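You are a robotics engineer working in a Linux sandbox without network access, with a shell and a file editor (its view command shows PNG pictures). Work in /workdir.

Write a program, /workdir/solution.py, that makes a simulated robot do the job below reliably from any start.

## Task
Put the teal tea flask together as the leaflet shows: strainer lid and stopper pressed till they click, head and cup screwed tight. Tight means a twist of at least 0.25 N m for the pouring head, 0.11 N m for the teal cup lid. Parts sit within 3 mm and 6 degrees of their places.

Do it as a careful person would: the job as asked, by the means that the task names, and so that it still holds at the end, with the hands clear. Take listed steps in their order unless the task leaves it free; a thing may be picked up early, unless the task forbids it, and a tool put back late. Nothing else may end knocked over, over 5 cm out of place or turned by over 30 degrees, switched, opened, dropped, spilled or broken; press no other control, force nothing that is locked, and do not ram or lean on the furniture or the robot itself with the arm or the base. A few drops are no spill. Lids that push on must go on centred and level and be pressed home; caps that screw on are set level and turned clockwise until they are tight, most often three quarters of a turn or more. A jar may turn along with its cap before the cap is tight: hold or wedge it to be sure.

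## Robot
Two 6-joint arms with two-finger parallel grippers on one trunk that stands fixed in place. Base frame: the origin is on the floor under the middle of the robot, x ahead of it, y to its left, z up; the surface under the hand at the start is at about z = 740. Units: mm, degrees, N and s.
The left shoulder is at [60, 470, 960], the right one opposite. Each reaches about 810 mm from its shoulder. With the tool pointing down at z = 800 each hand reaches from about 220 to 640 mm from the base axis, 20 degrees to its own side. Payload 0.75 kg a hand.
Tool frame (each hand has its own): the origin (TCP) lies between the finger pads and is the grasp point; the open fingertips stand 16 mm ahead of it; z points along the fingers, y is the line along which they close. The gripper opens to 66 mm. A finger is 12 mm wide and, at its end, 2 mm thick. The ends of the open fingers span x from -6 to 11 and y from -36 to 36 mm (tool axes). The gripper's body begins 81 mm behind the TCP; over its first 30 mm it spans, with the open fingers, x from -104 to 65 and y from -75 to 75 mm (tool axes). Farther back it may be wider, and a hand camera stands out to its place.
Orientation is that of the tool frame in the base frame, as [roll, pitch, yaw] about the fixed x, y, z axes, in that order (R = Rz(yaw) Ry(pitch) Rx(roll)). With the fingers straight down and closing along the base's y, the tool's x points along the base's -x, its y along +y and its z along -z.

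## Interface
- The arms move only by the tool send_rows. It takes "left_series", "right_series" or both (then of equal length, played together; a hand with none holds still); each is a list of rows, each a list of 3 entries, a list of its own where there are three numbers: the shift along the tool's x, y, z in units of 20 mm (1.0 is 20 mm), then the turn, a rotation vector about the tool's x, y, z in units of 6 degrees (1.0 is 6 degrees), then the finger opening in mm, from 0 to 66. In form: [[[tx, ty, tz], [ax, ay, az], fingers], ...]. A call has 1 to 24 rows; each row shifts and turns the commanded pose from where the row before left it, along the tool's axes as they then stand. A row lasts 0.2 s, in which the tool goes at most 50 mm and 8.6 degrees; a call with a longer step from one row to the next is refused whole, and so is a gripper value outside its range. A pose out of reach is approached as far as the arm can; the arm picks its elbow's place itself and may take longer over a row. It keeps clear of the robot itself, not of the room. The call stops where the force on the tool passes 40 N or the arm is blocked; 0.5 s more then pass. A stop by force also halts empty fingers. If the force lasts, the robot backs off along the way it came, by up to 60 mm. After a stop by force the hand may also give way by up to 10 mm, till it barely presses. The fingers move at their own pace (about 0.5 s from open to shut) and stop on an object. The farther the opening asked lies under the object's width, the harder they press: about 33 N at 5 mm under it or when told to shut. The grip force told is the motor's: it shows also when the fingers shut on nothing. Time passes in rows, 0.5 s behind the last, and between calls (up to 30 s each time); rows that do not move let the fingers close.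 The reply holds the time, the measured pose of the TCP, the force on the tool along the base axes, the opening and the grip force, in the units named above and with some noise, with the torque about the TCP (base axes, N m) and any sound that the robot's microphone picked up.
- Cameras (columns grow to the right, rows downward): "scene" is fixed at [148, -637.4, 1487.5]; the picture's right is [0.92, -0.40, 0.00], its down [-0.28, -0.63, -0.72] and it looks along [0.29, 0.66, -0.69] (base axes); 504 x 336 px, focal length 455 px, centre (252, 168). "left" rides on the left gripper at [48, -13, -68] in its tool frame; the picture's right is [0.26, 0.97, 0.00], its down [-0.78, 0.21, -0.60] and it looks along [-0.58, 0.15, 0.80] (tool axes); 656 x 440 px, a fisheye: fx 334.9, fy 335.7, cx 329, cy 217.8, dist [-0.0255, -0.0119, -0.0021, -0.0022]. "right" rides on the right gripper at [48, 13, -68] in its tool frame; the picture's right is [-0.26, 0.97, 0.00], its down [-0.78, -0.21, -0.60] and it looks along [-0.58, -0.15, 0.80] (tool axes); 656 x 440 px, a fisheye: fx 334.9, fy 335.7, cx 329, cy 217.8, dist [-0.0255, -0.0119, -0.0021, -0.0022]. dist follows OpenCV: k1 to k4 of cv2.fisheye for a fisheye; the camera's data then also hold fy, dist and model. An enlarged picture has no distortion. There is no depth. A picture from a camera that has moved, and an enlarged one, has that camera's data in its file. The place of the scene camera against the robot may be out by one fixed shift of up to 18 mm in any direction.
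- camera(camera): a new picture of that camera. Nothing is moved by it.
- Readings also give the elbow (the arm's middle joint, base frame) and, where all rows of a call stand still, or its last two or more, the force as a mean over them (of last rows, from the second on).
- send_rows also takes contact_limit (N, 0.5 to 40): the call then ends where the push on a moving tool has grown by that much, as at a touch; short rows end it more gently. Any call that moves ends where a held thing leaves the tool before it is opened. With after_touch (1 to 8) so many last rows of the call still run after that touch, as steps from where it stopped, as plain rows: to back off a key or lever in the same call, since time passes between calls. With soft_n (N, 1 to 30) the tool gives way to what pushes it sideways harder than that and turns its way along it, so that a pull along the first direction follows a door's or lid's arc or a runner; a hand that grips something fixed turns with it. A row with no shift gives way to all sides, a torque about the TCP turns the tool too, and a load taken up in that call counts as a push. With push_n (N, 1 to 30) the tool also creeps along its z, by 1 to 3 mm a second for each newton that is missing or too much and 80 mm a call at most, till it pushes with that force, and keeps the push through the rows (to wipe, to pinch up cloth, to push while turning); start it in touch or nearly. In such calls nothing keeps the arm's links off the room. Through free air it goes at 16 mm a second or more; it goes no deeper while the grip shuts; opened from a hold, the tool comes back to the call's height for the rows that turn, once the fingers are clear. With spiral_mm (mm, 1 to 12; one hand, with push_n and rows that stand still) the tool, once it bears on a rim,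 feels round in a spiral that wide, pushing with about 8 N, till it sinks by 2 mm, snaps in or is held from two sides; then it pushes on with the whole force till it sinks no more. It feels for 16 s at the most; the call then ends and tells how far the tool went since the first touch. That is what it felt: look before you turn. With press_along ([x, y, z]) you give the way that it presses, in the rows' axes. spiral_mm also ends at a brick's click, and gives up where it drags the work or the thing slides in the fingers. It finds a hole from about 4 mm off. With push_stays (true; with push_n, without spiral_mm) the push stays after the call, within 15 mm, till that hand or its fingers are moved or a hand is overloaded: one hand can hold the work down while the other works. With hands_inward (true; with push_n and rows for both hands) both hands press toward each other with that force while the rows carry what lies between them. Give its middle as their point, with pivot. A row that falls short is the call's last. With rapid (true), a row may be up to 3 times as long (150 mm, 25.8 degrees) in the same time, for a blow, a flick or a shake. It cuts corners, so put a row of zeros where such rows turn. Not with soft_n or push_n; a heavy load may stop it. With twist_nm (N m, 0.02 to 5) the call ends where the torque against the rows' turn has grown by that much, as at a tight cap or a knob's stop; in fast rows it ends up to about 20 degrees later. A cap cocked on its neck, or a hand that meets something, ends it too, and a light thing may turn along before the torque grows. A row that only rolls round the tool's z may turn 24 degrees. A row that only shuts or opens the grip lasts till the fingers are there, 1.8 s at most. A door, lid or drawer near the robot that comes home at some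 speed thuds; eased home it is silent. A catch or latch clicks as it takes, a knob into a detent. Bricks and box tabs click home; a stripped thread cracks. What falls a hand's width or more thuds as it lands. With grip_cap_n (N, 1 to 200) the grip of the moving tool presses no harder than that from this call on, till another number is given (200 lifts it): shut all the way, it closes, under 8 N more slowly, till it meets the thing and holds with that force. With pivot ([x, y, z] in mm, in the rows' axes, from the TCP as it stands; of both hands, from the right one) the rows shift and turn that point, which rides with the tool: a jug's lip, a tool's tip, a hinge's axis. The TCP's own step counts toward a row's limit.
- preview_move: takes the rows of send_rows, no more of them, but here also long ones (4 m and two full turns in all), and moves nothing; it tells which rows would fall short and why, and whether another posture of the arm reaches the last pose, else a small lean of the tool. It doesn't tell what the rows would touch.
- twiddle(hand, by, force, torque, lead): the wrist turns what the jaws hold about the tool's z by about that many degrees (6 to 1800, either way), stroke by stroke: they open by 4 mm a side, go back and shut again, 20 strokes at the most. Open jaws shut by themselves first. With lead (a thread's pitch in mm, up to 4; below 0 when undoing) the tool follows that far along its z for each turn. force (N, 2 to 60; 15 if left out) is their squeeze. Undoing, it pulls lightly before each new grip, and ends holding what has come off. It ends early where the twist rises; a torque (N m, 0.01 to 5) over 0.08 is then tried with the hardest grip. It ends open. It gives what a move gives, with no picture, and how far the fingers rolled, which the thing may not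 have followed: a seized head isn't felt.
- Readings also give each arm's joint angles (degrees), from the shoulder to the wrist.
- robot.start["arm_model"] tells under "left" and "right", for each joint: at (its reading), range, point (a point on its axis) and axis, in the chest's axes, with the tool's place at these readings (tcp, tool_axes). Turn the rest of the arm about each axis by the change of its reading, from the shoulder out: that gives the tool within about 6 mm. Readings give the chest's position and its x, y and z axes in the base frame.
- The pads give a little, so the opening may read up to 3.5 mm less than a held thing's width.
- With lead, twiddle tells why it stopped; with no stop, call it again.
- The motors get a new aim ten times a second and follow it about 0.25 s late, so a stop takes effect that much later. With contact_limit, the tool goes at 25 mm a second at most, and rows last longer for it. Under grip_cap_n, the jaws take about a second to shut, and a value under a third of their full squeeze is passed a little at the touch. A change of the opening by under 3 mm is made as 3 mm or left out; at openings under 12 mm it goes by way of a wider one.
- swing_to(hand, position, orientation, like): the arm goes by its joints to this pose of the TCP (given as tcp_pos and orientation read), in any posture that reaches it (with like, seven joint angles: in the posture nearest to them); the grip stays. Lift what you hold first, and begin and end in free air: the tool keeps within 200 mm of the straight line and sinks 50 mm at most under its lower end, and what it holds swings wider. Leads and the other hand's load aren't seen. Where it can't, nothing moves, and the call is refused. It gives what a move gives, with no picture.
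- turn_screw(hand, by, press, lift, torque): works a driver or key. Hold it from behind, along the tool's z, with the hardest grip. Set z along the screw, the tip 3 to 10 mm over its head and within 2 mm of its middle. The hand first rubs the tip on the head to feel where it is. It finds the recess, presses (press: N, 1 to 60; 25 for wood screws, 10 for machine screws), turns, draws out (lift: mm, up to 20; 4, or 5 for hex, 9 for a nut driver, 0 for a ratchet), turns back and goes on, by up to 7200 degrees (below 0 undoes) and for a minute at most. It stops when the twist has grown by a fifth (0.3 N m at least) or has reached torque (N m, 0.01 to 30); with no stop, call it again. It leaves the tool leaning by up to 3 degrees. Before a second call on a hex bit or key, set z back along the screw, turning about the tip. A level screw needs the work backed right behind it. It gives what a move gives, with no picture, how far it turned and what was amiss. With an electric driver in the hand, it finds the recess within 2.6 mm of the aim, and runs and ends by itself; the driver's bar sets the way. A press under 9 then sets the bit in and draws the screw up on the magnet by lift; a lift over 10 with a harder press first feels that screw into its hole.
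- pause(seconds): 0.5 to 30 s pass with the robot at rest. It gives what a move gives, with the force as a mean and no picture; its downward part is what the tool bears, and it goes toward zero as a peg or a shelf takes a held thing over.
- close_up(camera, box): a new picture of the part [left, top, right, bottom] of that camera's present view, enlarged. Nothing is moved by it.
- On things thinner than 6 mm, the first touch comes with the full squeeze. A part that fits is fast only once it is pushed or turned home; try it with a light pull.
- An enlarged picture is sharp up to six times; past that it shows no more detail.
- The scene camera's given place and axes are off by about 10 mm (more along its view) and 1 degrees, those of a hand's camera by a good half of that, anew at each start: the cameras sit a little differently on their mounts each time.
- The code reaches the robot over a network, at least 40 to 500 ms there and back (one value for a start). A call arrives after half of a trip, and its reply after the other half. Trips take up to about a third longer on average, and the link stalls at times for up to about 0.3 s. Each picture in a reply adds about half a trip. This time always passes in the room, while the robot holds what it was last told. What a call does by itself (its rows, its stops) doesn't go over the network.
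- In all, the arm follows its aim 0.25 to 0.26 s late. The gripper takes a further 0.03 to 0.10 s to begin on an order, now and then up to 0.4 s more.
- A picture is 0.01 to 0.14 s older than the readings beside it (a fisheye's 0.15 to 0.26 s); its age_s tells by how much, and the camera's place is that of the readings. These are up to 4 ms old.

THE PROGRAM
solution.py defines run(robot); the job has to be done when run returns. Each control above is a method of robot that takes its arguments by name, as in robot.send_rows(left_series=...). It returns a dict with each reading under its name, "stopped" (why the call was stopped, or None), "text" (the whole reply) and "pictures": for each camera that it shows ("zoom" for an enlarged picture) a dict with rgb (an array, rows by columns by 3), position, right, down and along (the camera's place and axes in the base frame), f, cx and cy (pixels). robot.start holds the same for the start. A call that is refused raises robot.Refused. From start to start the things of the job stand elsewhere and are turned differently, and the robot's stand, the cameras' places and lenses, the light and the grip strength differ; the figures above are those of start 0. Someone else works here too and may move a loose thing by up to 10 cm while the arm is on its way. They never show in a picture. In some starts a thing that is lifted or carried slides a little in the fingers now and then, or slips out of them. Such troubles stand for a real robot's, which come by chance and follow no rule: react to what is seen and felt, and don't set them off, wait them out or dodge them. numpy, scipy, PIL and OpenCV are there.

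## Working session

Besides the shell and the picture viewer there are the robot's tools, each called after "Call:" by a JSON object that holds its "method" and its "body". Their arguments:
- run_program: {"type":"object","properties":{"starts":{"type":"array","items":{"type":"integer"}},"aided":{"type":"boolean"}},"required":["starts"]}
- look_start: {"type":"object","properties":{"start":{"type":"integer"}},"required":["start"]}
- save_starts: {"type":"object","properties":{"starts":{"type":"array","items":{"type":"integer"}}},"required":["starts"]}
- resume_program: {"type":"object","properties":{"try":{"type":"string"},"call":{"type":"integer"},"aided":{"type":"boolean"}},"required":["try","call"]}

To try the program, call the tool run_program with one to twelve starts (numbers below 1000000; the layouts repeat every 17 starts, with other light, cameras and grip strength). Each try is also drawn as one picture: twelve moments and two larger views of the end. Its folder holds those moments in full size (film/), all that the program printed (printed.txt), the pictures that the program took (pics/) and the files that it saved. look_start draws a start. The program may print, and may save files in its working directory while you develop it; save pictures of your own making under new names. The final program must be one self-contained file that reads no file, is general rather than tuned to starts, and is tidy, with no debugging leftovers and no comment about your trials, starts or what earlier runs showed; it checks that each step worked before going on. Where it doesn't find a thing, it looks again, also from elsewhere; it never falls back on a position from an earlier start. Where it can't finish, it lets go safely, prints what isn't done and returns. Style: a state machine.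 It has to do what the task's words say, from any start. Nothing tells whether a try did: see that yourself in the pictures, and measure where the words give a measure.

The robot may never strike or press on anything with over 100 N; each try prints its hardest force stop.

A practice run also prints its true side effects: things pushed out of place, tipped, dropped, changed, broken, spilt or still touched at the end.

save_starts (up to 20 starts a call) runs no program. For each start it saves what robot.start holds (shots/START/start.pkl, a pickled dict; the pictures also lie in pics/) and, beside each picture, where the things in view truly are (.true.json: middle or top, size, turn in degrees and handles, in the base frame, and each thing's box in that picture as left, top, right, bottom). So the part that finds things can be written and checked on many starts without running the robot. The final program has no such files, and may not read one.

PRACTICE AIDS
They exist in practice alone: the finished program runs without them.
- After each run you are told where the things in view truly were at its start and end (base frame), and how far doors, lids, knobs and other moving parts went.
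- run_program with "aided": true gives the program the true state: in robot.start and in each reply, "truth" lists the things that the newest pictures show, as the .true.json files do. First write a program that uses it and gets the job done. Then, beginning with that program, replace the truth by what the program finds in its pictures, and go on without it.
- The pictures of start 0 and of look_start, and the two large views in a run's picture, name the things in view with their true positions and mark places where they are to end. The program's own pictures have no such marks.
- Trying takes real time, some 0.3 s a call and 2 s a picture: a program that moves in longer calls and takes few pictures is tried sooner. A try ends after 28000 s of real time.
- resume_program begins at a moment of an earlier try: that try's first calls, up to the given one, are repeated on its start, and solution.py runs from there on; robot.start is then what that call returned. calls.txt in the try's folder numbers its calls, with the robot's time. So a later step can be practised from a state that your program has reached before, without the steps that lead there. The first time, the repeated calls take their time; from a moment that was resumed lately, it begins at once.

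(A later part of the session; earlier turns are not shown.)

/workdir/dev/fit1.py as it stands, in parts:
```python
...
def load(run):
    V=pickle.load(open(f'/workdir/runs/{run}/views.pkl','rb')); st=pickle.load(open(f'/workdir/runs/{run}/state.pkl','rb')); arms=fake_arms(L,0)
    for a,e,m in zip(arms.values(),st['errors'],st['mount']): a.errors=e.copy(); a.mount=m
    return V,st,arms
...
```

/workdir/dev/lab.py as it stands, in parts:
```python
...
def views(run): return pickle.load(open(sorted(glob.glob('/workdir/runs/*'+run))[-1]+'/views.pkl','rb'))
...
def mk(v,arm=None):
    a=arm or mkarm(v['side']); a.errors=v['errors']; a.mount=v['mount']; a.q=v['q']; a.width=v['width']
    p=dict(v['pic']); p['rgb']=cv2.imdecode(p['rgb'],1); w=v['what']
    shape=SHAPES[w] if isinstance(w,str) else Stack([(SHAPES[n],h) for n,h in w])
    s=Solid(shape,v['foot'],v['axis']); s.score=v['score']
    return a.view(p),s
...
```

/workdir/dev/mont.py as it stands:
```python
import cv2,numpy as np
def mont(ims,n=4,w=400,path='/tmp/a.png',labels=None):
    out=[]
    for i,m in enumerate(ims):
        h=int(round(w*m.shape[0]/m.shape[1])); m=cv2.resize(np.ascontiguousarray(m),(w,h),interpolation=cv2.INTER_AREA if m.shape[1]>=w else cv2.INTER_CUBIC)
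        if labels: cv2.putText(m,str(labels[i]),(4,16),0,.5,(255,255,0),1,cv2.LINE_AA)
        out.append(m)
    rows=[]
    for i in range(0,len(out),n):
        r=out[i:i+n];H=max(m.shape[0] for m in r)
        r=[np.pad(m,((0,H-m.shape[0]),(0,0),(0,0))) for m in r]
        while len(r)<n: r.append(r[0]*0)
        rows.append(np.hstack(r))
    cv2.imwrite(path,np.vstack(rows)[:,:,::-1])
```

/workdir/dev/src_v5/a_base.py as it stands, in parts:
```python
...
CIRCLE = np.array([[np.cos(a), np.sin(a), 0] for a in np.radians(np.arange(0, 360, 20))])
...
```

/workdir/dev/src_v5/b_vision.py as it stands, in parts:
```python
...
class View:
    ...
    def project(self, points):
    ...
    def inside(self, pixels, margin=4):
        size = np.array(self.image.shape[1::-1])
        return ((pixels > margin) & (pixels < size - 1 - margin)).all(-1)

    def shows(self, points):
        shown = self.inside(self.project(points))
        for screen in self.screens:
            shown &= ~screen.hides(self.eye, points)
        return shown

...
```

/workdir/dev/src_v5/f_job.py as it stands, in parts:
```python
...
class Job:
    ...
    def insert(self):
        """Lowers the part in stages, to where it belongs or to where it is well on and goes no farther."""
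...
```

Call:
{"method": "run_program", "body": {"starts": [51,52,53,54,55,56,57,58,59,60,61,62]}}

```text
start 51: the program ran to its end; ended at 664 s after 331 calls; force stops 0; side effects: none; picture: runs/036_start51/film.png
truly, at the start (base frame, mm): teal flask body middle [337.0, 57.0, 802.0], turned -6.0 degrees; grip sleeve middle [463.0, 205.0, 765.0], turned 173.0 degrees; orange seal middle [350.0, 140.0, 754.0], turned -88.0 degrees; carry ring middle [347.0, 240.0, 755.0], turned 92.0 degrees; leaf basket middle [549.0, -12.0, 770.0], turned 101.0 degrees; strainer lid middle [515.0, 114.0, 750.0], turned -171.0 degrees; pouring head middle [443.0, -157.0, 764.0], turned 158.0 degrees; red stopper middle [493.0, -246.0, 749.0], turned -60.0 degrees; teal cup lid middle [417.0, -56.0, 765.0], turned 156.0 degrees; ring rest middle [348.0, 195.0, 746.0], turned -88.0 degrees; leaflet middle [752.0, -153.0, 873.0], turned -87.0 degrees
truly, at the end (base frame, mm): teal flask body middle [280.0, 20.0, 802.0], turned -11.0 degrees; grip sleeve middle [280.0, 20.0, 775.0], turned -169.0 degrees; orange seal middle [354.0, 144.0, 754.0], turned -114.0 degrees; carry ring middle [347.0, 240.0, 755.0], turned 92.0 degrees; leaf basket middle [549.0, -12.0, 770.0], turned 101.0 degrees; strainer lid middle [515.0, 114.0, 750.0], turned -171.0 degrees; pouring head middle [443.0, -157.0, 764.0], turned 158.0 degrees; red stopper middle [493.0, -246.0, 749.0], turned -60.0 degrees; teal cup lid middle [417.0, -56.0, 765.0], turned 156.0 degrees; ring rest middle [348.0, 195.0, 746.0], turned -88.0 degrees
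Trouble: a part isn't where it was last seen
Trouble: the left arm was stopped in row 7 (left hand): the held thing left the tool; the commanded pose is now the measured one
Trouble: no hand has room to take the orange seal
Trouble: no hand has room to take the orange seal
Trouble: no hand has room to take the orange seal
Trouble: no hand has room to take the orange seal
Not done: orange seal, carry ring, leaf basket, strainer lid, pouring head, red stopper, cup lid

start 52: the program ran to its end; ended at 924 s after 545 calls; force stops 0; side effects: none; picture: runs/036_start52/film.png
truly, at the start (base frame, mm): teal flask body middle [510.0, 53.0, 802.0], turned -151.0 degrees; grip sleeve middle [674.0, 278.0, 765.0], turned -86.0 degrees; orange seal middle [397.0, 184.0, 754.0], turned -80.0 degrees; carry ring middle [379.0, 282.0, 755.0], turned 100.0 degrees; leaf basket middle [312.0, 57.0, 770.0], turned -158.0 degrees; strainer lid middle [512.0, 210.0, 750.0], turned 61.0 degrees; pouring head middle [373.0, -350.0, 764.0], turned 13.0 degrees; red stopper middle [595.0, 52.0, 749.0], turned -175.0 degrees; teal cup lid middle [440.0, -73.0, 765.0], turned -167.0 degrees; ring rest middle [387.0, 238.0, 746.0], turned -80.0 degrees
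truly, at the end (base frame, mm): teal flask body middle [280.0, -41.0, 802.0], turned 177.0 degrees; grip sleeve middle [280.0, -41.0, 775.0], turned -150.0 degrees; orange seal middle [280.0, -41.0, 842.0], turned -125.0 degrees; carry ring middle [280.0, -26.0, 847.0], turned 85.0 degrees; leaf basket middle [280.0, -42.0, 844.0], turned -131.0 degrees; strainer lid middle [280.0, -42.0, 879.0], turned 69.0 degrees; pouring head middle [280.0, -41.0, 874.0], turned 23.0 degrees; red stopper middle [280.0, -41.0, 902.0], turned 144.0 degrees; teal cup lid middle [280.0, -41.0, 892.0], turned -117.0 degrees; ring rest middle [387.0, 238.0, 746.0], turned -80.0 degrees
The flask is put together.

start 53: the program ran to its end; ended at 945 s after 560 calls; force stops 0; side effects: none; picture: runs/036_start53/film.png
truly, at the start (base frame, mm): teal flask body middle [510.0, 61.0, 802.0], turned -147.0 degrees; grip sleeve middle [322.0, 182.0, 765.0], turned 143.0 degrees; orange seal middle [438.0, 259.0, 754.0], turned -117.0 degrees; carry ring middle [483.0, 348.0, 755.0], turned 63.0 degrees; leaf basket middle [322.0, 11.0, 770.0], turned 3.0 degrees; strainer lid middle [540.0, 177.0, 750.0], turned -4.0 degrees; pouring head middle [458.0, -31.0, 764.0], turned 18.0 degrees; red stopper middle [365.0, -222.0, 749.0], turned 147.0 degrees; teal cup lid middle [531.0, -253.0, 765.0], turned -44.0 degrees; ring rest middle [463.0, 308.0, 746.0], turned -117.0 degrees
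truly, at the end (base frame, mm): teal flask body middle [280.0, -63.0, 802.0], turned -176.0 degrees; grip sleeve middle [280.0, -63.0, 775.0], turned 123.0 degrees; orange seal middle [279.0, -63.0, 842.0], turned -151.0 degrees; carry ring middle [291.0, -73.0, 847.0], turned -38.0 degrees; strainer lid middle [279.0, -64.0, 879.0], turned -61.0 degrees; pouring head middle [280.0, -63.0, 874.0], turned 33.0 degrees; teal cup lid middle [280.0, -63.0, 892.0], turned 115.0 degrees; ring rest middle [463.0, 308.0, 746.0], turned -117.0 degrees
Trouble: a part isn't where it was last seen
The flask is put together.

start 54: the program ran to its end; ended at 899 s after 555 calls; force stops 0; side effects: none; picture: runs/036_start54/film.png
truly, at the start (base frame, mm): teal flask body middle [503.0, -98.0, 802.0], turned 137.0 degrees; grip sleeve middle [306.0, 143.0, 765.0], turned 79.0 degrees; orange seal middle [505.0, 257.0, 754.0], turned -72.0 degrees; carry ring middle [474.0, 352.0, 755.0], turned 108.0 degrees; leaf basket middle [378.0, -97.0, 770.0], turned 15.0 degrees; strainer lid middle [424.0, 143.0, 750.0], turned 48.0 degrees; pouring head middle [470.0, 34.0, 764.0], turned 165.0 degrees; red stopper middle [382.0, -12.0, 749.0], turned 107.0 degrees; teal cup lid middle [405.0, -174.0, 765.0], turned -23.0 degrees; ring rest middle [488.0, 310.0, 746.0], turned -72.0 degrees; leaflet middle [737.0, 8.0, 873.0], turned -86.0 degrees
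truly, at the end (base frame, mm): teal flask body middle [279.0, 17.0, 802.0], turned 160.0 degrees; grip sleeve middle [279.0, 17.0, 775.0], turned 33.0 degrees; orange seal middle [279.0, 18.0, 842.0], turned -89.0 degrees; carry ring middle [277.0, 32.0, 847.0], turned 100.0 degrees; strainer lid middle [280.0, 17.0, 879.0], turned 21.0 degrees; pouring head middle [279.0, 17.0, 874.0], turned 145.0 degrees; teal cup lid middle [279.0, 17.0, 892.0], turned -180.0 degrees; ring rest middle [488.0, 310.0, 746.0], turned -72.0 degrees
Trouble: a part isn't where it was last seen
The flask is put together.

start 55: the program ran to its end; ended at 686 s after 364 calls; force stops 0; side effects: none; picture: runs/036_start55/film.png
truly, at the start (base frame, mm): teal flask body middle [322.0, 65.0, 802.0], turned -32.0 degrees; grip sleeve middle [441.0, 128.0, 765.0], turned 5.0 degrees; orange seal middle [478.0, 230.0, 754.0], turned -89.0 degrees; carry ring middle [477.0, 330.0, 755.0], turned 91.0 degrees; leaf basket middle [563.0, 31.0, 770.0], turned -64.0 degrees; strainer lid middle [358.0, 439.0, 750.0], turned -22.0 degrees; pouring head middle [378.0, -49.0, 764.0], turned -18.0 degrees; red stopper middle [558.0, -73.0, 749.0], turned 132.0 degrees; teal cup lid middle [459.0, -284.0, 765.0], turned -71.0 degrees; ring rest middle [478.0, 285.0, 746.0], turned -89.0 degrees
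truly, at the end (base frame, mm): teal flask body middle [308.0, 78.0, 802.0], turned -29.0 degrees; grip sleeve middle [308.0, 78.0, 775.0], turned -3.0 degrees; carry ring middle [305.0, 92.0, 847.0], turned 102.0 degrees; leaf basket middle [620.0, 19.0, 770.0], turned -57.0 degrees; strainer lid middle [358.0, 439.0, 750.0], turned -22.0 degrees; pouring head middle [378.0, -49.0, 764.0], turned -18.0 degrees; red stopper middle [558.0, -73.0, 749.0], turned 132.0 degrees; teal cup lid middle [459.0, -284.0, 765.0], turned -71.0 degrees; ring rest middle [477.0, 285.0, 746.0], turned -89.0 degrees
Trouble: a part isn't where it was last seen
Trouble: no hand has room to take the leaf basket
Trouble: no hand has room to take the leaf basket
Trouble: no hand has room to take the leaf basket
Trouble: no hand has room to take the leaf basket
Not done: leaf basket, strainer lid, pouring head, red stopper, cup lid

start 56: the program ran to its end; ended at 818 s after 505 calls; force stops 0; side effects: none; picture: runs/036_start56/film.png
truly, at the start (base frame, mm): teal flask body middle [528.0, -294.0, 802.0], turned 85.0 degrees; grip sleeve middle [431.0, -78.0, 765.0], turned 158.0 degrees; orange seal middle [339.0, 118.0, 754.0], turned -81.0 degrees; carry ring middle [323.0, 217.0, 755.0], turned 99.0 degrees; leaf basket middle [566.0, -179.0, 770.0], turned -111.0 degrees; strainer lid middle [591.0, 164.0, 750.0], turned -112.0 degrees; pouring head middle [443.0, 76.0, 764.0], turned 31.0 degrees; red stopper middle [446.0, -270.0, 749.0], turned -58.0 degrees; teal cup lid middle [313.0, -236.0, 765.0], turned 22.0 degrees; ring rest middle [330.0, 173.0, 746.0], turned -81.0 degrees
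truly, at the end (base frame, mm): teal flask body middle [272.0, 42.0, 802.0], turned 152.0 degrees; grip sleeve middle [273.0, 42.0, 775.0], turned -175.0 degrees; orange seal middle [273.0, 41.0, 842.0], turned 63.0 degrees; carry ring middle [271.0, 56.0, 847.0], turned 95.0 degrees; leaf basket middle [273.0, 42.0, 844.0], turned -53.0 degrees; strainer lid middle [273.0, 42.0, 879.0], turned -174.0 degrees; pouring head middle [272.0, 42.0, 874.0], turned 15.0 degrees; red stopper middle [272.0, 42.0, 902.0], turned -24.0 degrees; teal cup lid middle [272.0, 42.0, 892.0], turned -133.0 degrees; ring rest middle [330.0, 173.0, 746.0], turned -81.0 degrees
The flask is put together.

start 57: the program ran to its end; ended at 854 s after 521 calls; force stops 0; side effects: none; picture: runs/036_start57/film.png
truly, at the start (base frame, mm): teal flask body middle [456.0, 87.0, 802.0], turned 6.0 degrees; grip sleeve middle [455.0, -52.0, 765.0], turned 169.0 degrees; orange seal middle [521.0, 309.0, 754.0], turned -92.0 degrees; carry ring middle [524.0, 408.0, 755.0], turned 88.0 degrees; leaf basket middle [327.0, -11.0, 770.0], turned -3.0 degrees; strainer lid middle [588.0, 111.0, 750.0], turned -174.0 degrees; pouring head middle [383.0, 191.0, 764.0], turned 151.0 degrees; red stopper middle [543.0, -41.0, 749.0], turned 9.0 degrees; teal cup lid middle [563.0, -159.0, 765.0], turned -152.0 degrees; leaflet middle [739.0, 55.0, 873.0], turned -87.0 degrees
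truly, at the end (base frame, mm): teal flask body middle [285.0, 62.0, 802.0], turned -26.0 degrees; grip sleeve middle [285.0, 62.0, 775.0], turned 176.0 degrees; orange seal middle [285.0, 62.0, 842.0], turned -105.0 degrees; carry ring middle [281.0, 76.0, 847.0], turned 107.0 degrees; strainer lid middle [286.0, 62.0, 879.0], turned 115.0 degrees; pouring head middle [285.0, 62.0, 874.0], turned 116.0 degrees; red stopper middle [285.0, 62.0, 902.0], turned 63.0 degrees; teal cup lid middle [285.0, 62.0, 892.0], turned 82.0 degrees; ring rest middle [523.0, 364.0, 746.0], turned -92.0 degrees
The flask is put together.

start 58: the program ran to its end; ended at 971 s after 539 calls; force stops 0; side effects: none; picture: runs/036_start58/film.png
truly, at the start (base frame, mm): teal flask body middle [547.0, -208.0, 802.0], turned 63.0 degrees; grip sleeve middle [556.0, 148.0, 765.0], turned 6.0 degrees; orange seal middle [440.0, 121.0, 754.0], turned -88.0 degrees; carry ring middle [437.0, 220.0, 755.0], turned 92.0 degrees; leaf basket middle [408.0, 25.0, 770.0], turned 85.0 degrees; strainer lid middle [531.0, 14.0, 750.0], turned -149.0 degrees; pouring head middle [335.0, 146.0, 764.0], turned 107.0 degrees; red stopper middle [471.0, -63.0, 749.0], turned 100.0 degrees; teal cup lid middle [250.0, -17.0, 765.0], turned -164.0 degrees; ring rest middle [438.0, 176.0, 746.0], turned -88.0 degrees
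truly, at the end (base frame, mm): teal flask body middle [276.0, -44.0, 802.0], turned 117.0 degrees; grip sleeve middle [276.0, -44.0, 775.0], turned -63.0 degrees; orange seal middle [276.0, -44.0, 842.0], turned -114.0 degrees; carry ring middle [273.0, -30.0, 847.0], turned 104.0 degrees; leaf basket middle [277.0, -44.0, 844.0], turned 68.0 degrees; strainer lid middle [277.0, -44.0, 879.0], turned 173.0 degrees; pouring head middle [276.0, -44.0, 874.0], turned 77.0 degrees; red stopper middle [276.0, -44.0, 902.0], turned 122.0 degrees; teal cup lid middle [276.0, -44.0, 892.0], turned -103.0 degrees; ring rest middle [438.0, 175.0, 746.0], turned -88.0 degrees
The flask is put together.

start 59: the program ran to its end; ended at 966 s after 545 calls; force stops 0; side effects: none; picture: runs/036_start59/film.png
truly, at the start (base frame, mm): teal flask body middle [389.0, 59.0, 802.0], turned 66.0 degrees; grip sleeve middle [567.0, 7.0, 765.0], turned 174.0 degrees; orange seal middle [482.0, 155.0, 754.0], turned -62.0 degrees; carry ring middle [435.0, 243.0, 755.0], turned 118.0 degrees; leaf basket middle [542.0, -93.0, 770.0], turned 130.0 degrees; strainer lid middle [484.0, 10.0, 750.0], turned -62.0 degrees; pouring head middle [371.0, -206.0, 764.0], turned -165.0 degrees; red stopper middle [549.0, -381.0, 749.0], turned 58.0 degrees; teal cup lid middle [481.0, -185.0, 765.0], turned 129.0 degrees; ring rest middle [456.0, 203.0, 746.0], turned -62.0 degrees
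truly, at the end (base frame, mm): teal flask body middle [321.0, -20.0, 802.0], turned 59.0 degrees; grip sleeve middle [321.0, -20.0, 775.0], turned 149.0 degrees; orange seal middle [322.0, -21.0, 842.0], turned -70.0 degrees; carry ring middle [312.0, -8.0, 847.0], turned 128.0 degrees; leaf basket middle [321.0, -20.0, 844.0], turned 169.0 degrees; strainer lid middle [321.0, -20.0, 879.0], turned -63.0 degrees; pouring head middle [321.0, -20.0, 874.0], turned -140.0 degrees; teal cup lid middle [321.0, -20.0, 892.0], turned -24.0 degrees; ring rest middle [456.0, 203.0, 746.0], turned -62.0 degrees
Trouble: a part isn't where it was last seen
The flask is put together.

start 60: the program ran to its end; ended at 1409 s after 781 calls; force stops 0; side effects: none; picture: runs/036_start60/film.png
truly, at the start (base frame, mm): teal flask body middle [453.0, -16.0, 802.0], turned -51.0 degrees; grip sleeve middle [306.0, 237.0, 765.0], turned -168.0 degrees; orange seal middle [525.0, 195.0, 754.0], turned -68.0 degrees; carry ring middle [488.0, 287.0, 755.0], turned 112.0 degrees; leaf basket middle [615.0, -141.0, 770.0], turned 141.0 degrees; strainer lid middle [377.0, 79.0, 750.0], turned 108.0 degrees; pouring head middle [320.0, -311.0, 764.0], turned -46.0 degrees; red stopper middle [547.0, 81.0, 749.0], turned 174.0 degrees; teal cup lid middle [332.0, 0.0, 765.0], turned -96.0 degrees; ring rest middle [505.0, 246.0, 746.0], turned -68.0 degrees
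truly, at the end (base frame, mm): teal flask body middle [279.0, -39.0, 802.0], turned -69.0 degrees; grip sleeve middle [280.0, -39.0, 775.0], turned 174.0 degrees; orange seal middle [280.0, -39.0, 842.0], turned -69.0 degrees; carry ring middle [277.0, -25.0, 847.0], turned 101.0 degrees; pouring head middle [279.0, -39.0, 874.0], turned -72.0 degrees; red stopper middle [279.0, -39.0, 902.0], turned 104.0 degrees; teal cup lid middle [212.0, 135.0, 768.0], turned -37.0 degrees; ring rest middle [505.0, 246.0, 746.0], turned -68.0 degrees
Trouble: the right arm was stopped in row 6 (right hand): the held thing left the tool; the commanded pose is now the measured one
Trouble: the right arm was stopped in row 9 (right hand): the held thing left the tool; the commanded pose is now the measured one
Trouble: a part isn't where it was last seen
Trouble: a part isn't where it was last seen
Trouble: a part isn't where it was last seen
Trouble: a part isn't where it was last seen
Trouble: a part isn't where it was last seen
Not done: cup lid

start 61: the program ran to its end; ended at 1242 s after 652 calls; force stops 0; side effects: none; picture: runs/036_start61/film.png
truly, at the start (base frame, mm): teal flask body middle [420.0, -101.0, 802.0], turned -138.0 degrees; grip sleeve middle [569.0, -24.0, 765.0], turned 42.0 degrees; orange seal middle [466.0, 267.0, 754.0], turned -80.0 degrees; carry ring middle [449.0, 365.0, 755.0], turned 100.0 degrees; leaf basket middle [584.0, 378.0, 770.0], turned -170.0 degrees; strainer lid middle [307.0, 215.0, 750.0], turned -9.0 degrees; pouring head middle [389.0, 4.0, 764.0], turned -106.0 degrees; red stopper middle [446.0, 167.0, 749.0], turned 178.0 degrees; teal cup lid middle [583.0, -298.0, 765.0], turned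 -103.0 degrees; ring rest middle [457.0, 321.0, 746.0], turned -80.0 degrees
truly, at the end (base frame, mm): teal flask body middle [280.0, 77.0, 802.0], turned -119.0 degrees; grip sleeve middle [280.0, 77.0, 775.0], turned 72.0 degrees; carry ring middle [278.0, 91.0, 847.0], turned 101.0 degrees; pouring head middle [280.0, 77.0, 874.0], turned -168.0 degrees; red stopper middle [280.0, 77.0, 902.0], turned 157.0 degrees; teal cup lid middle [496.0, -379.0, 765.0], turned 8.0 degrees; ring rest middle [457.0, 321.0, 746.0], turned -80.0 degrees
Trouble: the right arm was stopped in row 9 (right hand): the held thing left the tool; the commanded pose is now the measured one
Trouble: no hand has room to take the cup lid
Trouble: no hand has room to take the cup lid
Trouble: no hand has room to take the cup lid
Trouble: no hand has room to take the cup lid
Not done: cup lid

start 62: the program ran to its end; ended at 1195 s after 578 calls; force stops 0; side effects: none; picture: runs/036_start62/film.png
truly, at the start (base frame, mm): teal flask body middle [481.0, 33.0, 802.0], turned 98.0 degrees; grip sleeve middle [313.0, 345.0, 765.0], turned -25.0 degrees; orange seal middle [461.0, 324.0, 754.0], turned -103.0 degrees; carry ring middle [483.0, 421.0, 755.0], turned 77.0 degrees; leaf basket middle [608.0, 110.0, 770.0], turned 99.0 degrees; strainer lid middle [318.0, 150.0, 750.0], turned -154.0 degrees; pouring head middle [297.0, -151.0, 764.0], turned 173.0 degrees; red stopper middle [367.0, -3.0, 749.0], turned -51.0 degrees; teal cup lid middle [465.0, 150.0, 765.0], turned -3.0 degrees; ring rest middle [473.0, 377.0, 746.0], turned -103.0 degrees
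truly, at the end (base frame, mm): teal flask body middle [340.0, 7.0, 802.0], turned 88.0 degrees; grip sleeve middle [340.0, 7.0, 775.0], turned -54.0 degrees; orange seal middle [339.0, 7.0, 842.0], turned -129.0 degrees; carry ring middle [339.0, 21.0, 847.0], turned 92.0 degrees; strainer lid middle [340.0, 7.0, 879.0], turned 57.0 degrees; pouring head middle [340.0, 7.0, 874.0], turned -131.0 degrees; red stopper middle [340.0, 7.0, 902.0], turned 37.0 degrees; teal cup lid middle [340.0, 7.0, 892.0], turned 153.0 degrees; ring rest middle [473.0, 377.0, 746.0], turned -103.0 degrees
Trouble: a part isn't where it was last seen
The flask is put together.
```

```bash
cd /workdir; for s in 51 55 61 60; do echo == $s; grep -v -E "settle|pic |-- call|tighten|stroke|turned to|press |lowered|check" runs/036_start$s/log.txt | tail -n 26 | cut -c1-260; done
```

```text
== 51
 546    grip grip sleeve left score 28 yaw -80 pitch 0
 553    note grip sleeve score 0.92 [ 0.08 -0.15 -1.53  0.5   0.46] [524.02 227.23 738.05] 0.5
 562    gripped 58.2 9.8 [ 3.17  0.43 51.51] [ 0.01  0.   -1.  ]
 577    held 0.92 [ 3.64 -0.25 51.5 ] [ 0.    0.01 -1.  ] 58.0 moved [-0.98  0.08 -0.46]
 580    note flask body score 0.93 [0.06 0.13 1.06 0.64 0.61] [277.38  19.82 741.48] 0.42
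 589    held 0.91 [ 3.6  -0.23 51.51] [ 0.01  0.01 -1.  ] 58.0 moved [-0.7  -0.29 -0.25]
 613    held 0.92 [ 3.6  -0.26 51.52] [ 0.01  0.01 -1.  ] 58.0 moved [-0.67 -0.54 -0.19]
 613    swung 0.04
 645    inspect [277.84  19.45 741.54] 0.94 [ 0.02 -0.37 -0.65] tilt 0.39 0.91 False
 645 == ['orange seal']
 645    grip orange seal left score 26 yaw 30 pitch 0
 655    note orange seal score 0.90 [ 0.14 -0.75 -0.37  0.05  0.  ] [349.15 137.57 751.68] 0.24
 666    gripped 4.0 13.8 [ 4.25 24.04 17.71] [-0.01 -0.   -1.  ]
 674    HEARD thud
 674    STOP left stopped in row 7 (left hand): the held thing left the tool; the commanded pose is now the measured one [-0.04  0.35 -3.37] 0.0
 674 TROUBLE the left arm was stopped in row 7 (left hand): the held thing left the tool; the commanded pose is now the measured one
 775 survey {'strainer lid': (4, 513.0, 110.0), 'pouring head': (4, 438.0, -161.0), 'red stopper': (3, 487.0, -250.0), 'cup lid': (3, 413.0, -60.0), 'orange seal': (4, 353.0, 140.0), 'carry ring': (3, 347.0, 223.0), 'flask body': (4, 277.0, 19.0), 'leaf basket
 854 survey {'strainer lid': (9, 513.0, 110.0), 'cup lid': (7, 413.0, -60.0), 'pouring head': (7, 438.0, -161.0), 'red stopper': (6, 487.0, -250.0), 'leaf basket': (6, 546.0, -17.0), 'orange seal': (5, 351.0, 150.0), 'carry ring': (4, 347.0, 223.0), 'flask bod
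 854 TROUBLE no hand has room to take the orange seal
 934 survey {'strainer lid': (4, 513.0, 110.0), 'pouring head': (4, 438.0, -162.0), 'red stopper': (4, 487.0, -251.0), 'orange seal': (3, 352.0, 139.0), 'cup lid': (3, 413.0, -60.0), 'carry ring': (3, 347.0, 223.0), 'leaf basket': (2, 546.0, -18.0), 'flask bod
 934 TROUBLE no hand has room to take the orange seal
1020 survey {'pouring head': (5, 438.0, -161.0), 'red stopper': (3, 488.0, -250.0), 'strainer lid': (4, 514.0, 110.0), 'orange seal': (3, 351.0, 139.0), 'carry ring': (3, 347.0, 223.0), 'flask body': (4, 278.0, 18.0), 'cup lid': (3, 413.0, -60.0), 'leaf basket
1020 TROUBLE no hand has room to take the orange seal
1100 survey {'strainer lid': (4, 513.0, 110.0), 'pouring head': (4, 438.0, -161.0), 'red stopper': (3, 488.0, -251.0), 'cup lid': (3, 413.0, -60.0), 'orange seal': (3, 351.0, 139.0), 'flask body': (4, 277.0, 19.0), 'carry ring': (2, 347.0, 223.0), 'leaf basket
1170 survey {'strainer lid': (9, 513.0, 110.0), 'cup lid': (7, 413.0, -60.0), 'pouring head': (7, 438.0, -161.0), 'red stopper': (6, 487.0, -251.0), 'leaf basket': (6, 546.0, -17.0), 'orange seal': (4, 351.0, 139.0), 'flask body': (7, 277.0, 19.0), 'carry ring
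1170 TROUBLE no hand has room to take the orange seal
== 55
 607    note carry ring score 0.81 [ 0.35 -0.16  0.76  0.   -0.04] [475.49 311.83 752.88] 0.18
 618    gripped 54.0 17.8 [ 2.06  0.8  16.62] [ 0.   -0.01 -1.  ]
 632    held 0.90 [ 2.9   0.08 16.52] [-0. -0. -1.] 54.0 moved [-0.92 -0.04 -0.39]
 635    note flask body score 0.80 [-0.03 -0.08 -0.56 -0.28  0.35] [306.61  74.99 739.3 ] 0.23
 644    held 0.91 [ 2.93  0.09 16.51] [-0. -0. -1.] 54.0 moved [-0.43 -0.58 -0.05]
 658    held 0.92 [ 2.91  0.1  16.54] [-0. -0. -1.] 54.0 moved [-0.44 -0.5  -0.35]
 658    swung 0.1
 668    hooked [ -0.     0.35 116.06] [0.85 0.53 0.  ]
 677    held 0.91 [ 2.88  0.08 16.54] [ 0. -0. -1.] 54.0 moved [-0.37 -0.76 -0.03]
 677    swung 0.13
 699    inspect [306.56  75.98 738.83] 0.82 [ 0.26 -0.82  0.25] tilt 0.3 0.85 False
 699 == ['leaf basket']
 699    grip leaf basket left score 23 yaw -40 pitch 27
 709    note leaf basket score 0.92 [ 0.07 -0.31 -0.11  0.41 -0.13] [560.77  27.88 739.71] 0.31
 715 TROUBLE a part isn't where it was last seen
 811 survey {'red stopper': (3, 555.0, -73.0), 'cup lid': (3, 455.0, -284.0), 'pouring head': (4, 376.0, -49.0), 'strainer lid': (3, 356.0, 437.0), 'flask body': (4, 306.0, 77.0)}
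 876 survey {'red stopper': (8, 556.0, -74.0), 'pouring head': (8, 377.0, -50.0), 'cup lid': (6, 456.0, -284.0), 'leaf basket': (6, 619.0, 16.0), 'strainer lid': (4, 357.0, 437.0), 'flask body': (7, 308.0, 78.0)}
 876 TROUBLE no hand has room to take the leaf basket
 954 survey {'pouring head': (4, 377.0, -50.0), 'cup lid': (3, 455.0, -285.0), 'red stopper': (3, 556.0, -74.0), 'strainer lid': (2, 357.0, 437.0), 'flask body': (4, 307.0, 77.0)}
1026 survey {'pouring head': (8, 377.0, -50.0), 'red stopper': (7, 556.0, -75.0), 'cup lid': (5, 455.0, -285.0), 'leaf basket': (6, 619.0, 16.0), 'strainer lid': (4, 357.0, 437.0), 'flask body': (7, 308.0, 77.0)}
1026 TROUBLE no hand has room to take the leaf basket
1096 survey {'strainer lid': (3, 357.0, 438.0), 'cup lid': (3, 455.0, -285.0), 'pouring head': (3, 377.0, -49.0), 'red stopper': (2, 556.0, -75.0), 'flask body': (3, 307.0, 77.0), 'leaf basket': (2, 619.0, 16.0)}
1096 TROUBLE no hand has room to take the leaf basket
1163 survey {'red stopper': (3, 556.0, -75.0), 'strainer lid': (3, 357.0, 438.0), 'cup lid': (3, 455.0, -285.0), 'pouring head': (4, 377.0, -50.0), 'flask body': (4, 307.0, 77.0)}
1223 survey {'red stopper': (8, 556.0, -74.0), 'pouring head': (8, 377.0, -50.0), 'cup lid': (6, 456.0, -284.0), 'strainer lid': (4, 357.0, 437.0), 'leaf basket': (6, 619.0, 16.0), 'flask body': (7, 308.0, 78.0)}
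1223 TROUBLE no hand has room to take the leaf basket
== 61
1513    note red stopper score 0.92 [-0.17 -0.23 -0.09  0.2   0.07] [445.   169.26 739.91] 0.29
1524    gripped 28.5 22.4 [ 1.71  0.47 23.71] [ 0.    0.01 -1.  ]
1536    held 0.95 [ 2.64 -0.02 23.61] [ 0.  0. -1.] 28.5 moved [ 0.05  0.42 -0.18]
1538    note flask body score 0.88 [0.03 0.1  0.78 0.73 0.9 ] [279.14  79.68 741.01] 0.5
1546    held 0.95 [ 2.83 -0.06 23.5 ] [-0.  0. -1.] 28.5 moved [ 0.39 -0.29 -0.02]
1575    inspect [279.22  79.76 741.15] 0.87 [-0.06  0.28  2.08] tilt 0.33 0.97 False
1596    HEARD snap
1613    inspect [278.9   79.81 740.87] 0.87 [-0.25  0.44  0.86] tilt 0.25 0.97 True
1613 == ['cup lid']
1613    grip cup lid right score 24 yaw 10 pitch 18
1625    note cup lid score 0.95 [-0.29  0.16 -0.39 -0.03 -0.15] [ 583.53 -294.7   739.66] 0.09
1639    gripped 57.2 16.1 [15.15  0.15 50.92] [-0.31 -0.   -0.95]
1642    STOP right stopped in row 9 (right hand): the held thing left the tool; the commanded pose is now the measured one [-0.64 -0.36 -3.53] 36.1
1642 TROUBLE the right arm was stopped in row 9 (right hand): the held thing left the tool; the commanded pose is now the measured one
1717 survey {'flask body': (3, 279.0, 79.0)}
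1778 survey {'flask body': (6, 279.0, 79.0), 'cup lid': (1, 686.0, 3.0)}
1778 TROUBLE no hand has room to take the cup lid
1846 survey {'flask body': (3, 279.0, 80.0)}
1919 survey {'flask body': (5, 279.0, 79.0), 'cup lid': (2, 687.0, -19.0)}
1919 TROUBLE no hand has room to take the cup lid
2001 survey {'flask body': (5, 279.0, 80.0), 'cup lid': (1, 689.0, 5.0)}
2059 survey {'flask body': (8, 279.0, 80.0), 'cup lid': (1, 689.0, 5.0)}
2059 TROUBLE no hand has room to take the cup lid
2130 survey {'flask body': (4, 279.0, 80.0)}
2196 survey {'flask body': (7, 279.0, 79.0), 'cup lid': (2, 689.0, -17.0)}
2196 TROUBLE no hand has room to take the cup lid
== 60
1851    gripped 28.3 22.5 [ 6.62  1.17 27.04] [-0.31 -0.01 -0.95]
1861    held 0.97 [ 9.18  0.06 26.45] [-0.31 -0.   -0.95] 28.3 moved [-0.55  2.75 -0.45]
1863    note flask body score 0.83 [-0.03 -0.14 -0.74 -0.54  0.14] [280.24 -37.48 739.07] 0.24
1870    held 0.96 [ 9.31  0.02 26.28] [-0.32 -0.   -0.95] 28.3 moved [0.55 0.91 0.1 ]
1899    inspect [280.43 -37.55 739.21] 0.84 [-0.09  0.31  1.81] tilt 0.39 0.96 False
1926    HEARD snap
1942    inspect [279.91 -37.11 739.96] 0.88 [-0.18 -0.44  0.85] tilt 0.13 0.96 True
1942 == ['cup lid']
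1942    grip cup lid left score 13 yaw 180 pitch 18
1954 TROUBLE a part isn't where it was last seen
2033 survey {'flask body': (3, 280.0, -37.0)}
2088 survey {'flask body': (6, 280.0, -37.0), 'cup lid': (3, 214.0, 136.0)}
2089    grip cup lid left score 13 yaw 180 pitch 18
2096 TROUBLE a part isn't where it was last seen
2172 survey {'flask body': (2, 279.0, -37.0)}
2226 survey {'flask body': (5, 279.0, -37.0), 'cup lid': (3, 215.0, 136.0)}
2227    grip cup lid left score 13 yaw 180 pitch 18
2233 TROUBLE a part isn't where it was last seen
2301 survey {'flask body': (5, 279.0, -37.0)}
2353 survey {'flask body': (8, 279.0, -37.0), 'cup lid': (4, 214.0, 136.0)}
2353    grip cup lid left score 13 yaw 180 pitch 18
2359 TROUBLE a part isn't where it was last seen
2426 survey {'flask body': (3, 280.0, -37.0)}
2471 survey {'flask body': (6, 280.0, -37.0), 'cup lid': (4, 214.0, 136.0)}
2471    grip cup lid left score 13 yaw 180 pitch 18
2476 TROUBLE a part isn't where it was last seen
```

```bash
cd /workdir && cat dev/pick.py | head -20; ls runs/036_start60/film | head -20; grep -n -B6 -A8 "held thing" runs/036_start60/log.txt | grep -v settle | cut -c1-200; python3 - <<'E'
import sys; sys.path.insert(0,'dev')
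from lab import *
ims=[]
for run,idx in (('036_start61',None),('036_start60',None),('036_start51',None)):
    V=views(run); f=[v for v in V if 'dist' in v['pic']][-14:]
    tgt={'036_start61':[496,-379,765],'036_start60':[212,135,768],'036_start51':[354,144,754]}[run]
    L=[]
    for v in f:
        view,_=mk(v); u=view.project(np.array(tgt,float))[0]
        if view.inside(u,30) and view.shows(np.array([tgt],float))[0]:
            d=np.linalg.norm(view.eye-tgt); x,y=u.astype(int)
            im=cv2.copyMakeBorder(view.picture['rgb'],70,70,70,70,0)[y:y+140,x:x+140]
            L.append((d,cv2.resize(im,(420,420),interpolation=cv2.INTER_CUBIC)))
    L.sort(key=lambda a:a[0]); L=[a[1] for a in L[:3]]
    while len(L)<3: L.append(np.zeros((420,420,3),np.uint8))
    ims.append(np.hstack(L))
cv2.imwrite('/tmp/a.png',np.vstack(ims)[:,:,::-1])
E
```

```text
"""pick.py cols width run:ids run:ids ..."""
import sys,glob,cv2
sys.path.insert(0,'/workdir/dev')
from mont import mont
ims=[]
for a in sys.argv[3:]:
    run,ids=a.split(':'); d=sorted(glob.glob('/workdir/runs/*'+run))[-1]
    for b in ids.split(','):
        lo,_,hi=b.partition('-')
        for i in range(int(lo),int(hi or lo)+1):
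            m=cv2.imread(f'{d}/s{i:03d}.jpg')
            if m is None: continue
            m=m[:,:,::-1]; S=max(m.shape[:2]); m=cv2.copyMakeBorder(m,0,S-m.shape[0],0,S-m.shape[1],cv2.BORDER_CONSTANT)
            cv2.putText(m,run,(4,S-10),0,.9,(255,255,255),2); ims.append(m)
mont(ims,int(sys.argv[1]),int(sys.argv[2]))
00_0s.png
01_39s.png
02_100s.png
03_147s.png
04_244s.png
05_356s.png
06_442s.png
07_609s.png
08_835s.png
09_1033s.png
10_1212s.png
11_1409s.png
13- 401       [pic 2] 0.90
16- 405    gripped 56.7 12.5 [ 3.41 -0.98 49.52] [-0.  0. -1.]
17: 408    STOP right stopped in row 6 (right hand): the held thing left the tool; the commanded pose is now the measured one [1.6 3.  0.3] 32.9
18: 408 TROUBLE the right arm was stopped in row 6 (right hand): the held thing left the tool; the commanded pose is now the measured one
19- 408 -- call 50 recover
20- 415 -- call 55 survey
21- 497 survey {'red stopper': (4, 546.0, 85.0), 'orange seal': (5, 524.0, 197.0), 'cup lid': (4, 334.0, -3.0), 'strainer lid': (4, 376.0, 82.0), 'carry ring': (3, 492.0, 276.0), 'grip sleeve': (3, 30
22- 497 -- call 83 plan
23- 532 station [280. -40. 740.] -42.03 ['cup lid'] [array([ 0.4 , -0.02,  0.  , -0.74,  1.  ,  1.51,  0.13,  0.03,  0.27,  0.05,  0.18]), array([-0.96, -0.23,  0.24,  3.4 , -0.73,  0.85, -0.03,  0.04
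24- 532 -- call 83 make_room
25- 532 -- call 83 take
26- 532    grip cup lid right score 26 yaw 160 pitch 0
--
28- 558    note cup lid score 0.93 [ 0.02 -0.01  0.21 -0.12  0.21] [333.67  -3.47 740.39] 0.18
30- 561       [pic 4] 0.90
33- 567    gripped 57.0 12.3 [ 2.41 -0.11 50.75] [ 0. -0. -1.]
34: 570    STOP right stopped in row 9 (right hand): the held thing left the tool; the commanded pose is now the measured one [-0.31 -0.17 -3.27] 25.2
35: 570 TROUBLE the right arm was stopped in row 9 (right hand): the held thing left the tool; the commanded pose is now the measured one
36- 570 -- call 94 recover
37- 581 -- call 99 survey
38- 652 survey {'strainer lid': (4, 377.0, 84.0), 'red stopper': (3, 546.0, 84.0), 'orange seal': (4, 524.0, 197.0), 'carry ring': (3, 492.0, 276.0), 'flask body': (3, 453.0, -14.0), 'leaf basket': (4
39- 725 survey {'strainer lid': (8, 377.0, 84.0), 'red stopper': (7, 547.0, 84.0), 'flask body': (7, 453.0, -14.0), 'orange seal': (7, 525.0, 197.0), 'carry ring': (6, 492.0, 276.0), 'leaf basket': (7
40- 725 -- call 149 plan
41- 789 station [280. -40. 740.] -33.93 [] [array([ 0.48, -0.  , -0.1 , -0.82,  1.03,  1.67,  0.17, -0.04,  0.22, -0.  ,  0.19]), array([-1.04, -0.34,  0.21,  3.46, -0.67,  0.78,  0.32, -0.  ,  0.29, 
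42- 789 -- call 149 make_room
43- 789 -- call 149 take
```

View /tmp/a.png

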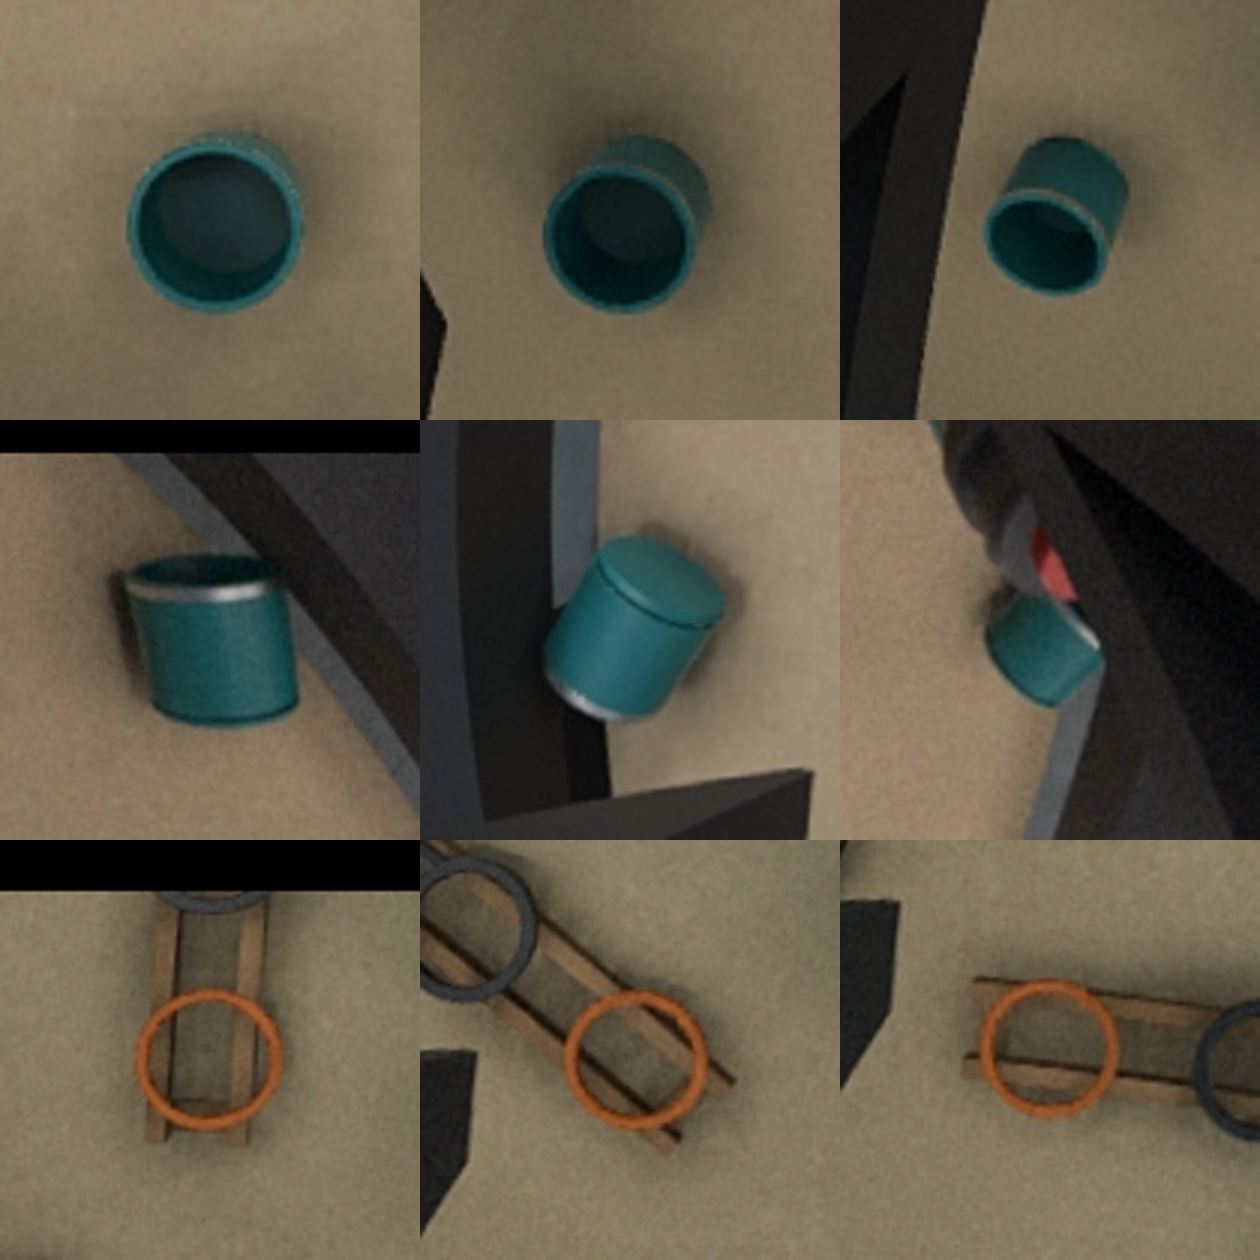

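```bash
cd /workdir && python3 - <<'E'
import sys; sys.path.insert(0,'dev')
from lab import *
for r in sorted(glob.glob('runs/035_*')):
    T=pickle.load(open(r+'/truth.pkl','rb'))
    print(r); 
    if r.endswith('start0'): print(T[0])
    for t in T:
        if t.get('tilt',0) or True: print('   ',{k:v for k,v in t.items() if k in ('name','centre','middle','yaw','tilt','tilt_deg','yaw_deg')})
E
```

```text
runs/035_start0Traceback (most recent call last):
  File "<stdin>", line 6, in <module>
IndexError: list index out of range
```

```bash
cd /workdir && ls runs/035_start0 | grep -v -E "^s[0-9]|^st" ; python3 - <<'E'
import pickle,glob
for r in sorted(glob.glob('runs/035_*')):
    T=pickle.load(open(r+'/truth.pkl','rb'))
    print(r, type(T), len(T), str(T)[:600])
E
```

```text
calls.txt
film
film.png
log.txt
pics
printed.txt
solution.py
truth.pkl
views.pkl
runs/035_start0 <class 'list'> 0 []
runs/035_start12 <class 'list'> 10 [{'name': 'teal flask body', 'centre': [238.0, 285.0, 767.0], 'size': [58.0, 58.0, 124.0], 'yaw': 93.0, 'tilt': 92, 'foot_top_z': [724.0, 809.0]}, {'name': 'grip sleeve', 'centre': [713.0, 407.0, 765.0], 'size': [59.0, 59.0, 50.0], 'yaw': 172.0, 'tilt': 0, 'foot_top_z': [740.0, 790.0]}, {'name': 'orange seal', 'centre': [522.0, 267.0, 754.0], 'size': [52.0, 52.0, 4.0], 'yaw': -3.0, 'tilt': 152, 'foot_top_z': [735.0, 773.0]}, {'name': 'carry ring', 'centre': [452.0, 334.0, 755.0], 'size': [84.0, 55.0, 6.0], 'yaw': 123.0, 'tilt': 0, 'foot_top_z': [752.0, 758.0]}, {'name': 'leaf basket', 'centre'
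runs/035_start15 <class 'list'> 10 [{'name': 'teal flask body', 'centre': [489.0, 77.0, 767.0], 'size': [58.0, 58.0, 124.0], 'yaw': -86.0, 'tilt': 92, 'foot_top_z': [731.0, 802.0]}, {'name': 'grip sleeve', 'centre': [523.0, 371.0, 765.0], 'size': [59.0, 59.0, 50.0], 'yaw': -32.0, 'tilt': 0, 'foot_top_z': [740.0, 790.0]}, {'name': 'orange seal', 'centre': [415.0, 260.0, 754.0], 'size': [52.0, 52.0, 4.0], 'yaw': -86.0, 'tilt': 0, 'foot_top_z': [752.0, 756.0]}, {'name': 'carry ring', 'centre': [411.0, 346.0, 755.0], 'size': [84.0, 55.0, 6.0], 'yaw': 94.0, 'tilt': 0, 'foot_top_z': [752.0, 758.0]}, {'name': 'leaf basket', 'centre': 
runs/035_start3 <class 'list'> 10 [{'name': 'teal flask body', 'centre': [501.0, -99.0, 802.0], 'size': [58.0, 58.0, 124.0], 'yaw': 137.0, 'tilt': 0, 'foot_top_z': [740.0, 864.0]}, {'name': 'grip sleeve', 'centre': [208.0, 87.0, 769.0], 'size': [59.0, 59.0, 50.0], 'yaw': -11.0, 'tilt': 90, 'foot_top_z': [728.0, 810.0]}, {'name': 'orange seal', 'centre': [516.0, 237.0, 752.0], 'size': [52.0, 52.0, 4.0], 'yaw': -69.0, 'tilt': 22, 'foot_top_z': [736.0, 767.0]}, {'name': 'carry ring', 'centre': [468.0, 341.0, 755.0], 'size': [84.0, 55.0, 6.0], 'yaw': 107.0, 'tilt': 0, 'foot_top_z': [752.0, 758.0]}, {'name': 'leaf basket', 'centre'
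runs/035_start5 <class 'list'> 0 []
runs/035_start8 <class 'list'> 10 [{'name': 'teal flask body', 'centre': [300.0, 192.0, 767.0], 'size': [58.0, 58.0, 124.0], 'yaw': 31.0, 'tilt': 92, 'foot_top_z': [725.0, 810.0]}, {'name': 'grip sleeve', 'centre': [542.0, 70.0, 770.0], 'size': [59.0, 59.0, 50.0], 'yaw': -156.0, 'tilt': 90, 'foot_top_z': [730.0, 809.0]}, {'name': 'orange seal', 'centre': [481.0, 155.0, 754.0], 'size': [52.0, 52.0, 4.0], 'yaw': -59.0, 'tilt': 0, 'foot_top_z': [752.0, 756.0]}, {'name': 'carry ring', 'centre': [435.0, 244.0, 755.0], 'size': [84.0, 55.0, 6.0], 'yaw': 118.0, 'tilt': 0, 'foot_top_z': [752.0, 758.0]}, {'name': 'leaf basket', 'centre'
```

```bash
cd /workdir && python3 - <<'E'
import pickle,glob
for r in sorted(glob.glob('runs/035_*')):
    T=pickle.load(open(r+'/truth.pkl','rb'))
    print(r, '; '.join('%s %s t%d y%d'%(t['name'].split()[-1] if 'lid' not in t['name'] else t['name'].split()[-2],[int(x) for x in t['centre']],t.get('tilt',0),t['yaw']) for t in T))
E
python3 - <<'E'
import sys; sys.path.insert(0,'/workdir/dev')
from lab import *
ims=[]
for run in ('035_start3','035_start8','035_start12','035_start15'):
    V=views(run); T=pickle.load(open('/workdir/runs/'+run+'/truth.pkl','rb'))
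    for t in T:
        if t.get('tilt',0)<5: continue
        tgt=np.array(t['centre']); L=[]
        for v in V:
            view,_=mk(v); u=view.project(tgt)[0]
            if view.inside(u,30) and view.shows(tgt+25*CIRCLE).all():
                d=np.linalg.norm(view.eye-tgt); x,y=u.astype(int); h=80 if 'body' in t['name'] else 50
                im=cv2.copyMakeBorder(view.picture['rgb'],h,h,h,h,0)[y:y+2*h,x:x+2*h]
                im=cv2.resize(im,(200,200),interpolation=cv2.INTER_CUBIC); cv2.putText(im,'%s %d'%(run[9:],t['tilt']),(2,14),0,.5,(255,255,0),1)
                L.append((d,im))
        L.sort(key=lambda a:a[0]); L=[a[1] for a in L[:2]]
        while len(L)<2: L.append(np.zeros((200,200,3),np.uint8))
        ims+=L
while len(ims)%8: ims.append(np.zeros((200,200,3),np.uint8))
cv2.imwrite('/tmp/a.png',np.vstack([np.hstack(ims[i:i+8]) for i in range(0,len(ims),8)])[:,:,::-1])
E
```

```text
runs/035_start0 
runs/035_start12 body [238, 285, 767] t92 y93; sleeve [713, 407, 765] t0 y172; seal [522, 267, 754] t152 y-3; ring [452, 334, 755] t0 y123; basket [613, 128, 759] t86 y161; strainer [354, 430, 750] t0 y-60; head [411, 213, 764] t180 y-84; stopper [551, 85, 749] t0 y-178; cup [452, -70, 769] t90 y105; rest [475, 299, 746] t0 y-55
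runs/035_start15 body [489, 77, 767] t92 y-86; sleeve [523, 371, 765] t0 y-32; seal [415, 260, 754] t0 y-86; ring [411, 346, 755] t0 y94; basket [604, -178, 759] t87 y150; strainer [381, -61, 750] t0 y71; head [564, 30, 764] t0 y-50; stopper [358, 0, 749] t180 y64; cup [354, -199, 765] t0 y48; rest [411, 315, 746] t0 y-90
runs/035_start3 body [501, -99, 802] t0 y137; sleeve [208, 87, 769] t90 y-11; seal [516, 237, 752] t22 y-69; ring [468, 341, 755] t0 y107; basket [368, -119, 770] t0 y16; strainer [536, 200, 751] t1 y117; head [388, 52, 764] t180 y-20; stopper [385, 53, 757] t105 y-92; cup [449, -370, 769] t90 y180; rest [488, 310, 746] t0 y-72
runs/035_start5 
runs/035_start8 body [300, 192, 767] t92 y31; sleeve [542, 70, 770] t90 y-156; seal [481, 155, 754] t0 y-59; ring [435, 244, 755] t0 y118; basket [590, -98, 759] t86 y88; strainer [468, -27, 752] t140 y6; head [393, -212, 764] t0 y-166; stopper [562, -430, 749] t180 y-47; cup [554, -207, 765] t0 y129; rest [456, 203, 746] t0 y-62
```

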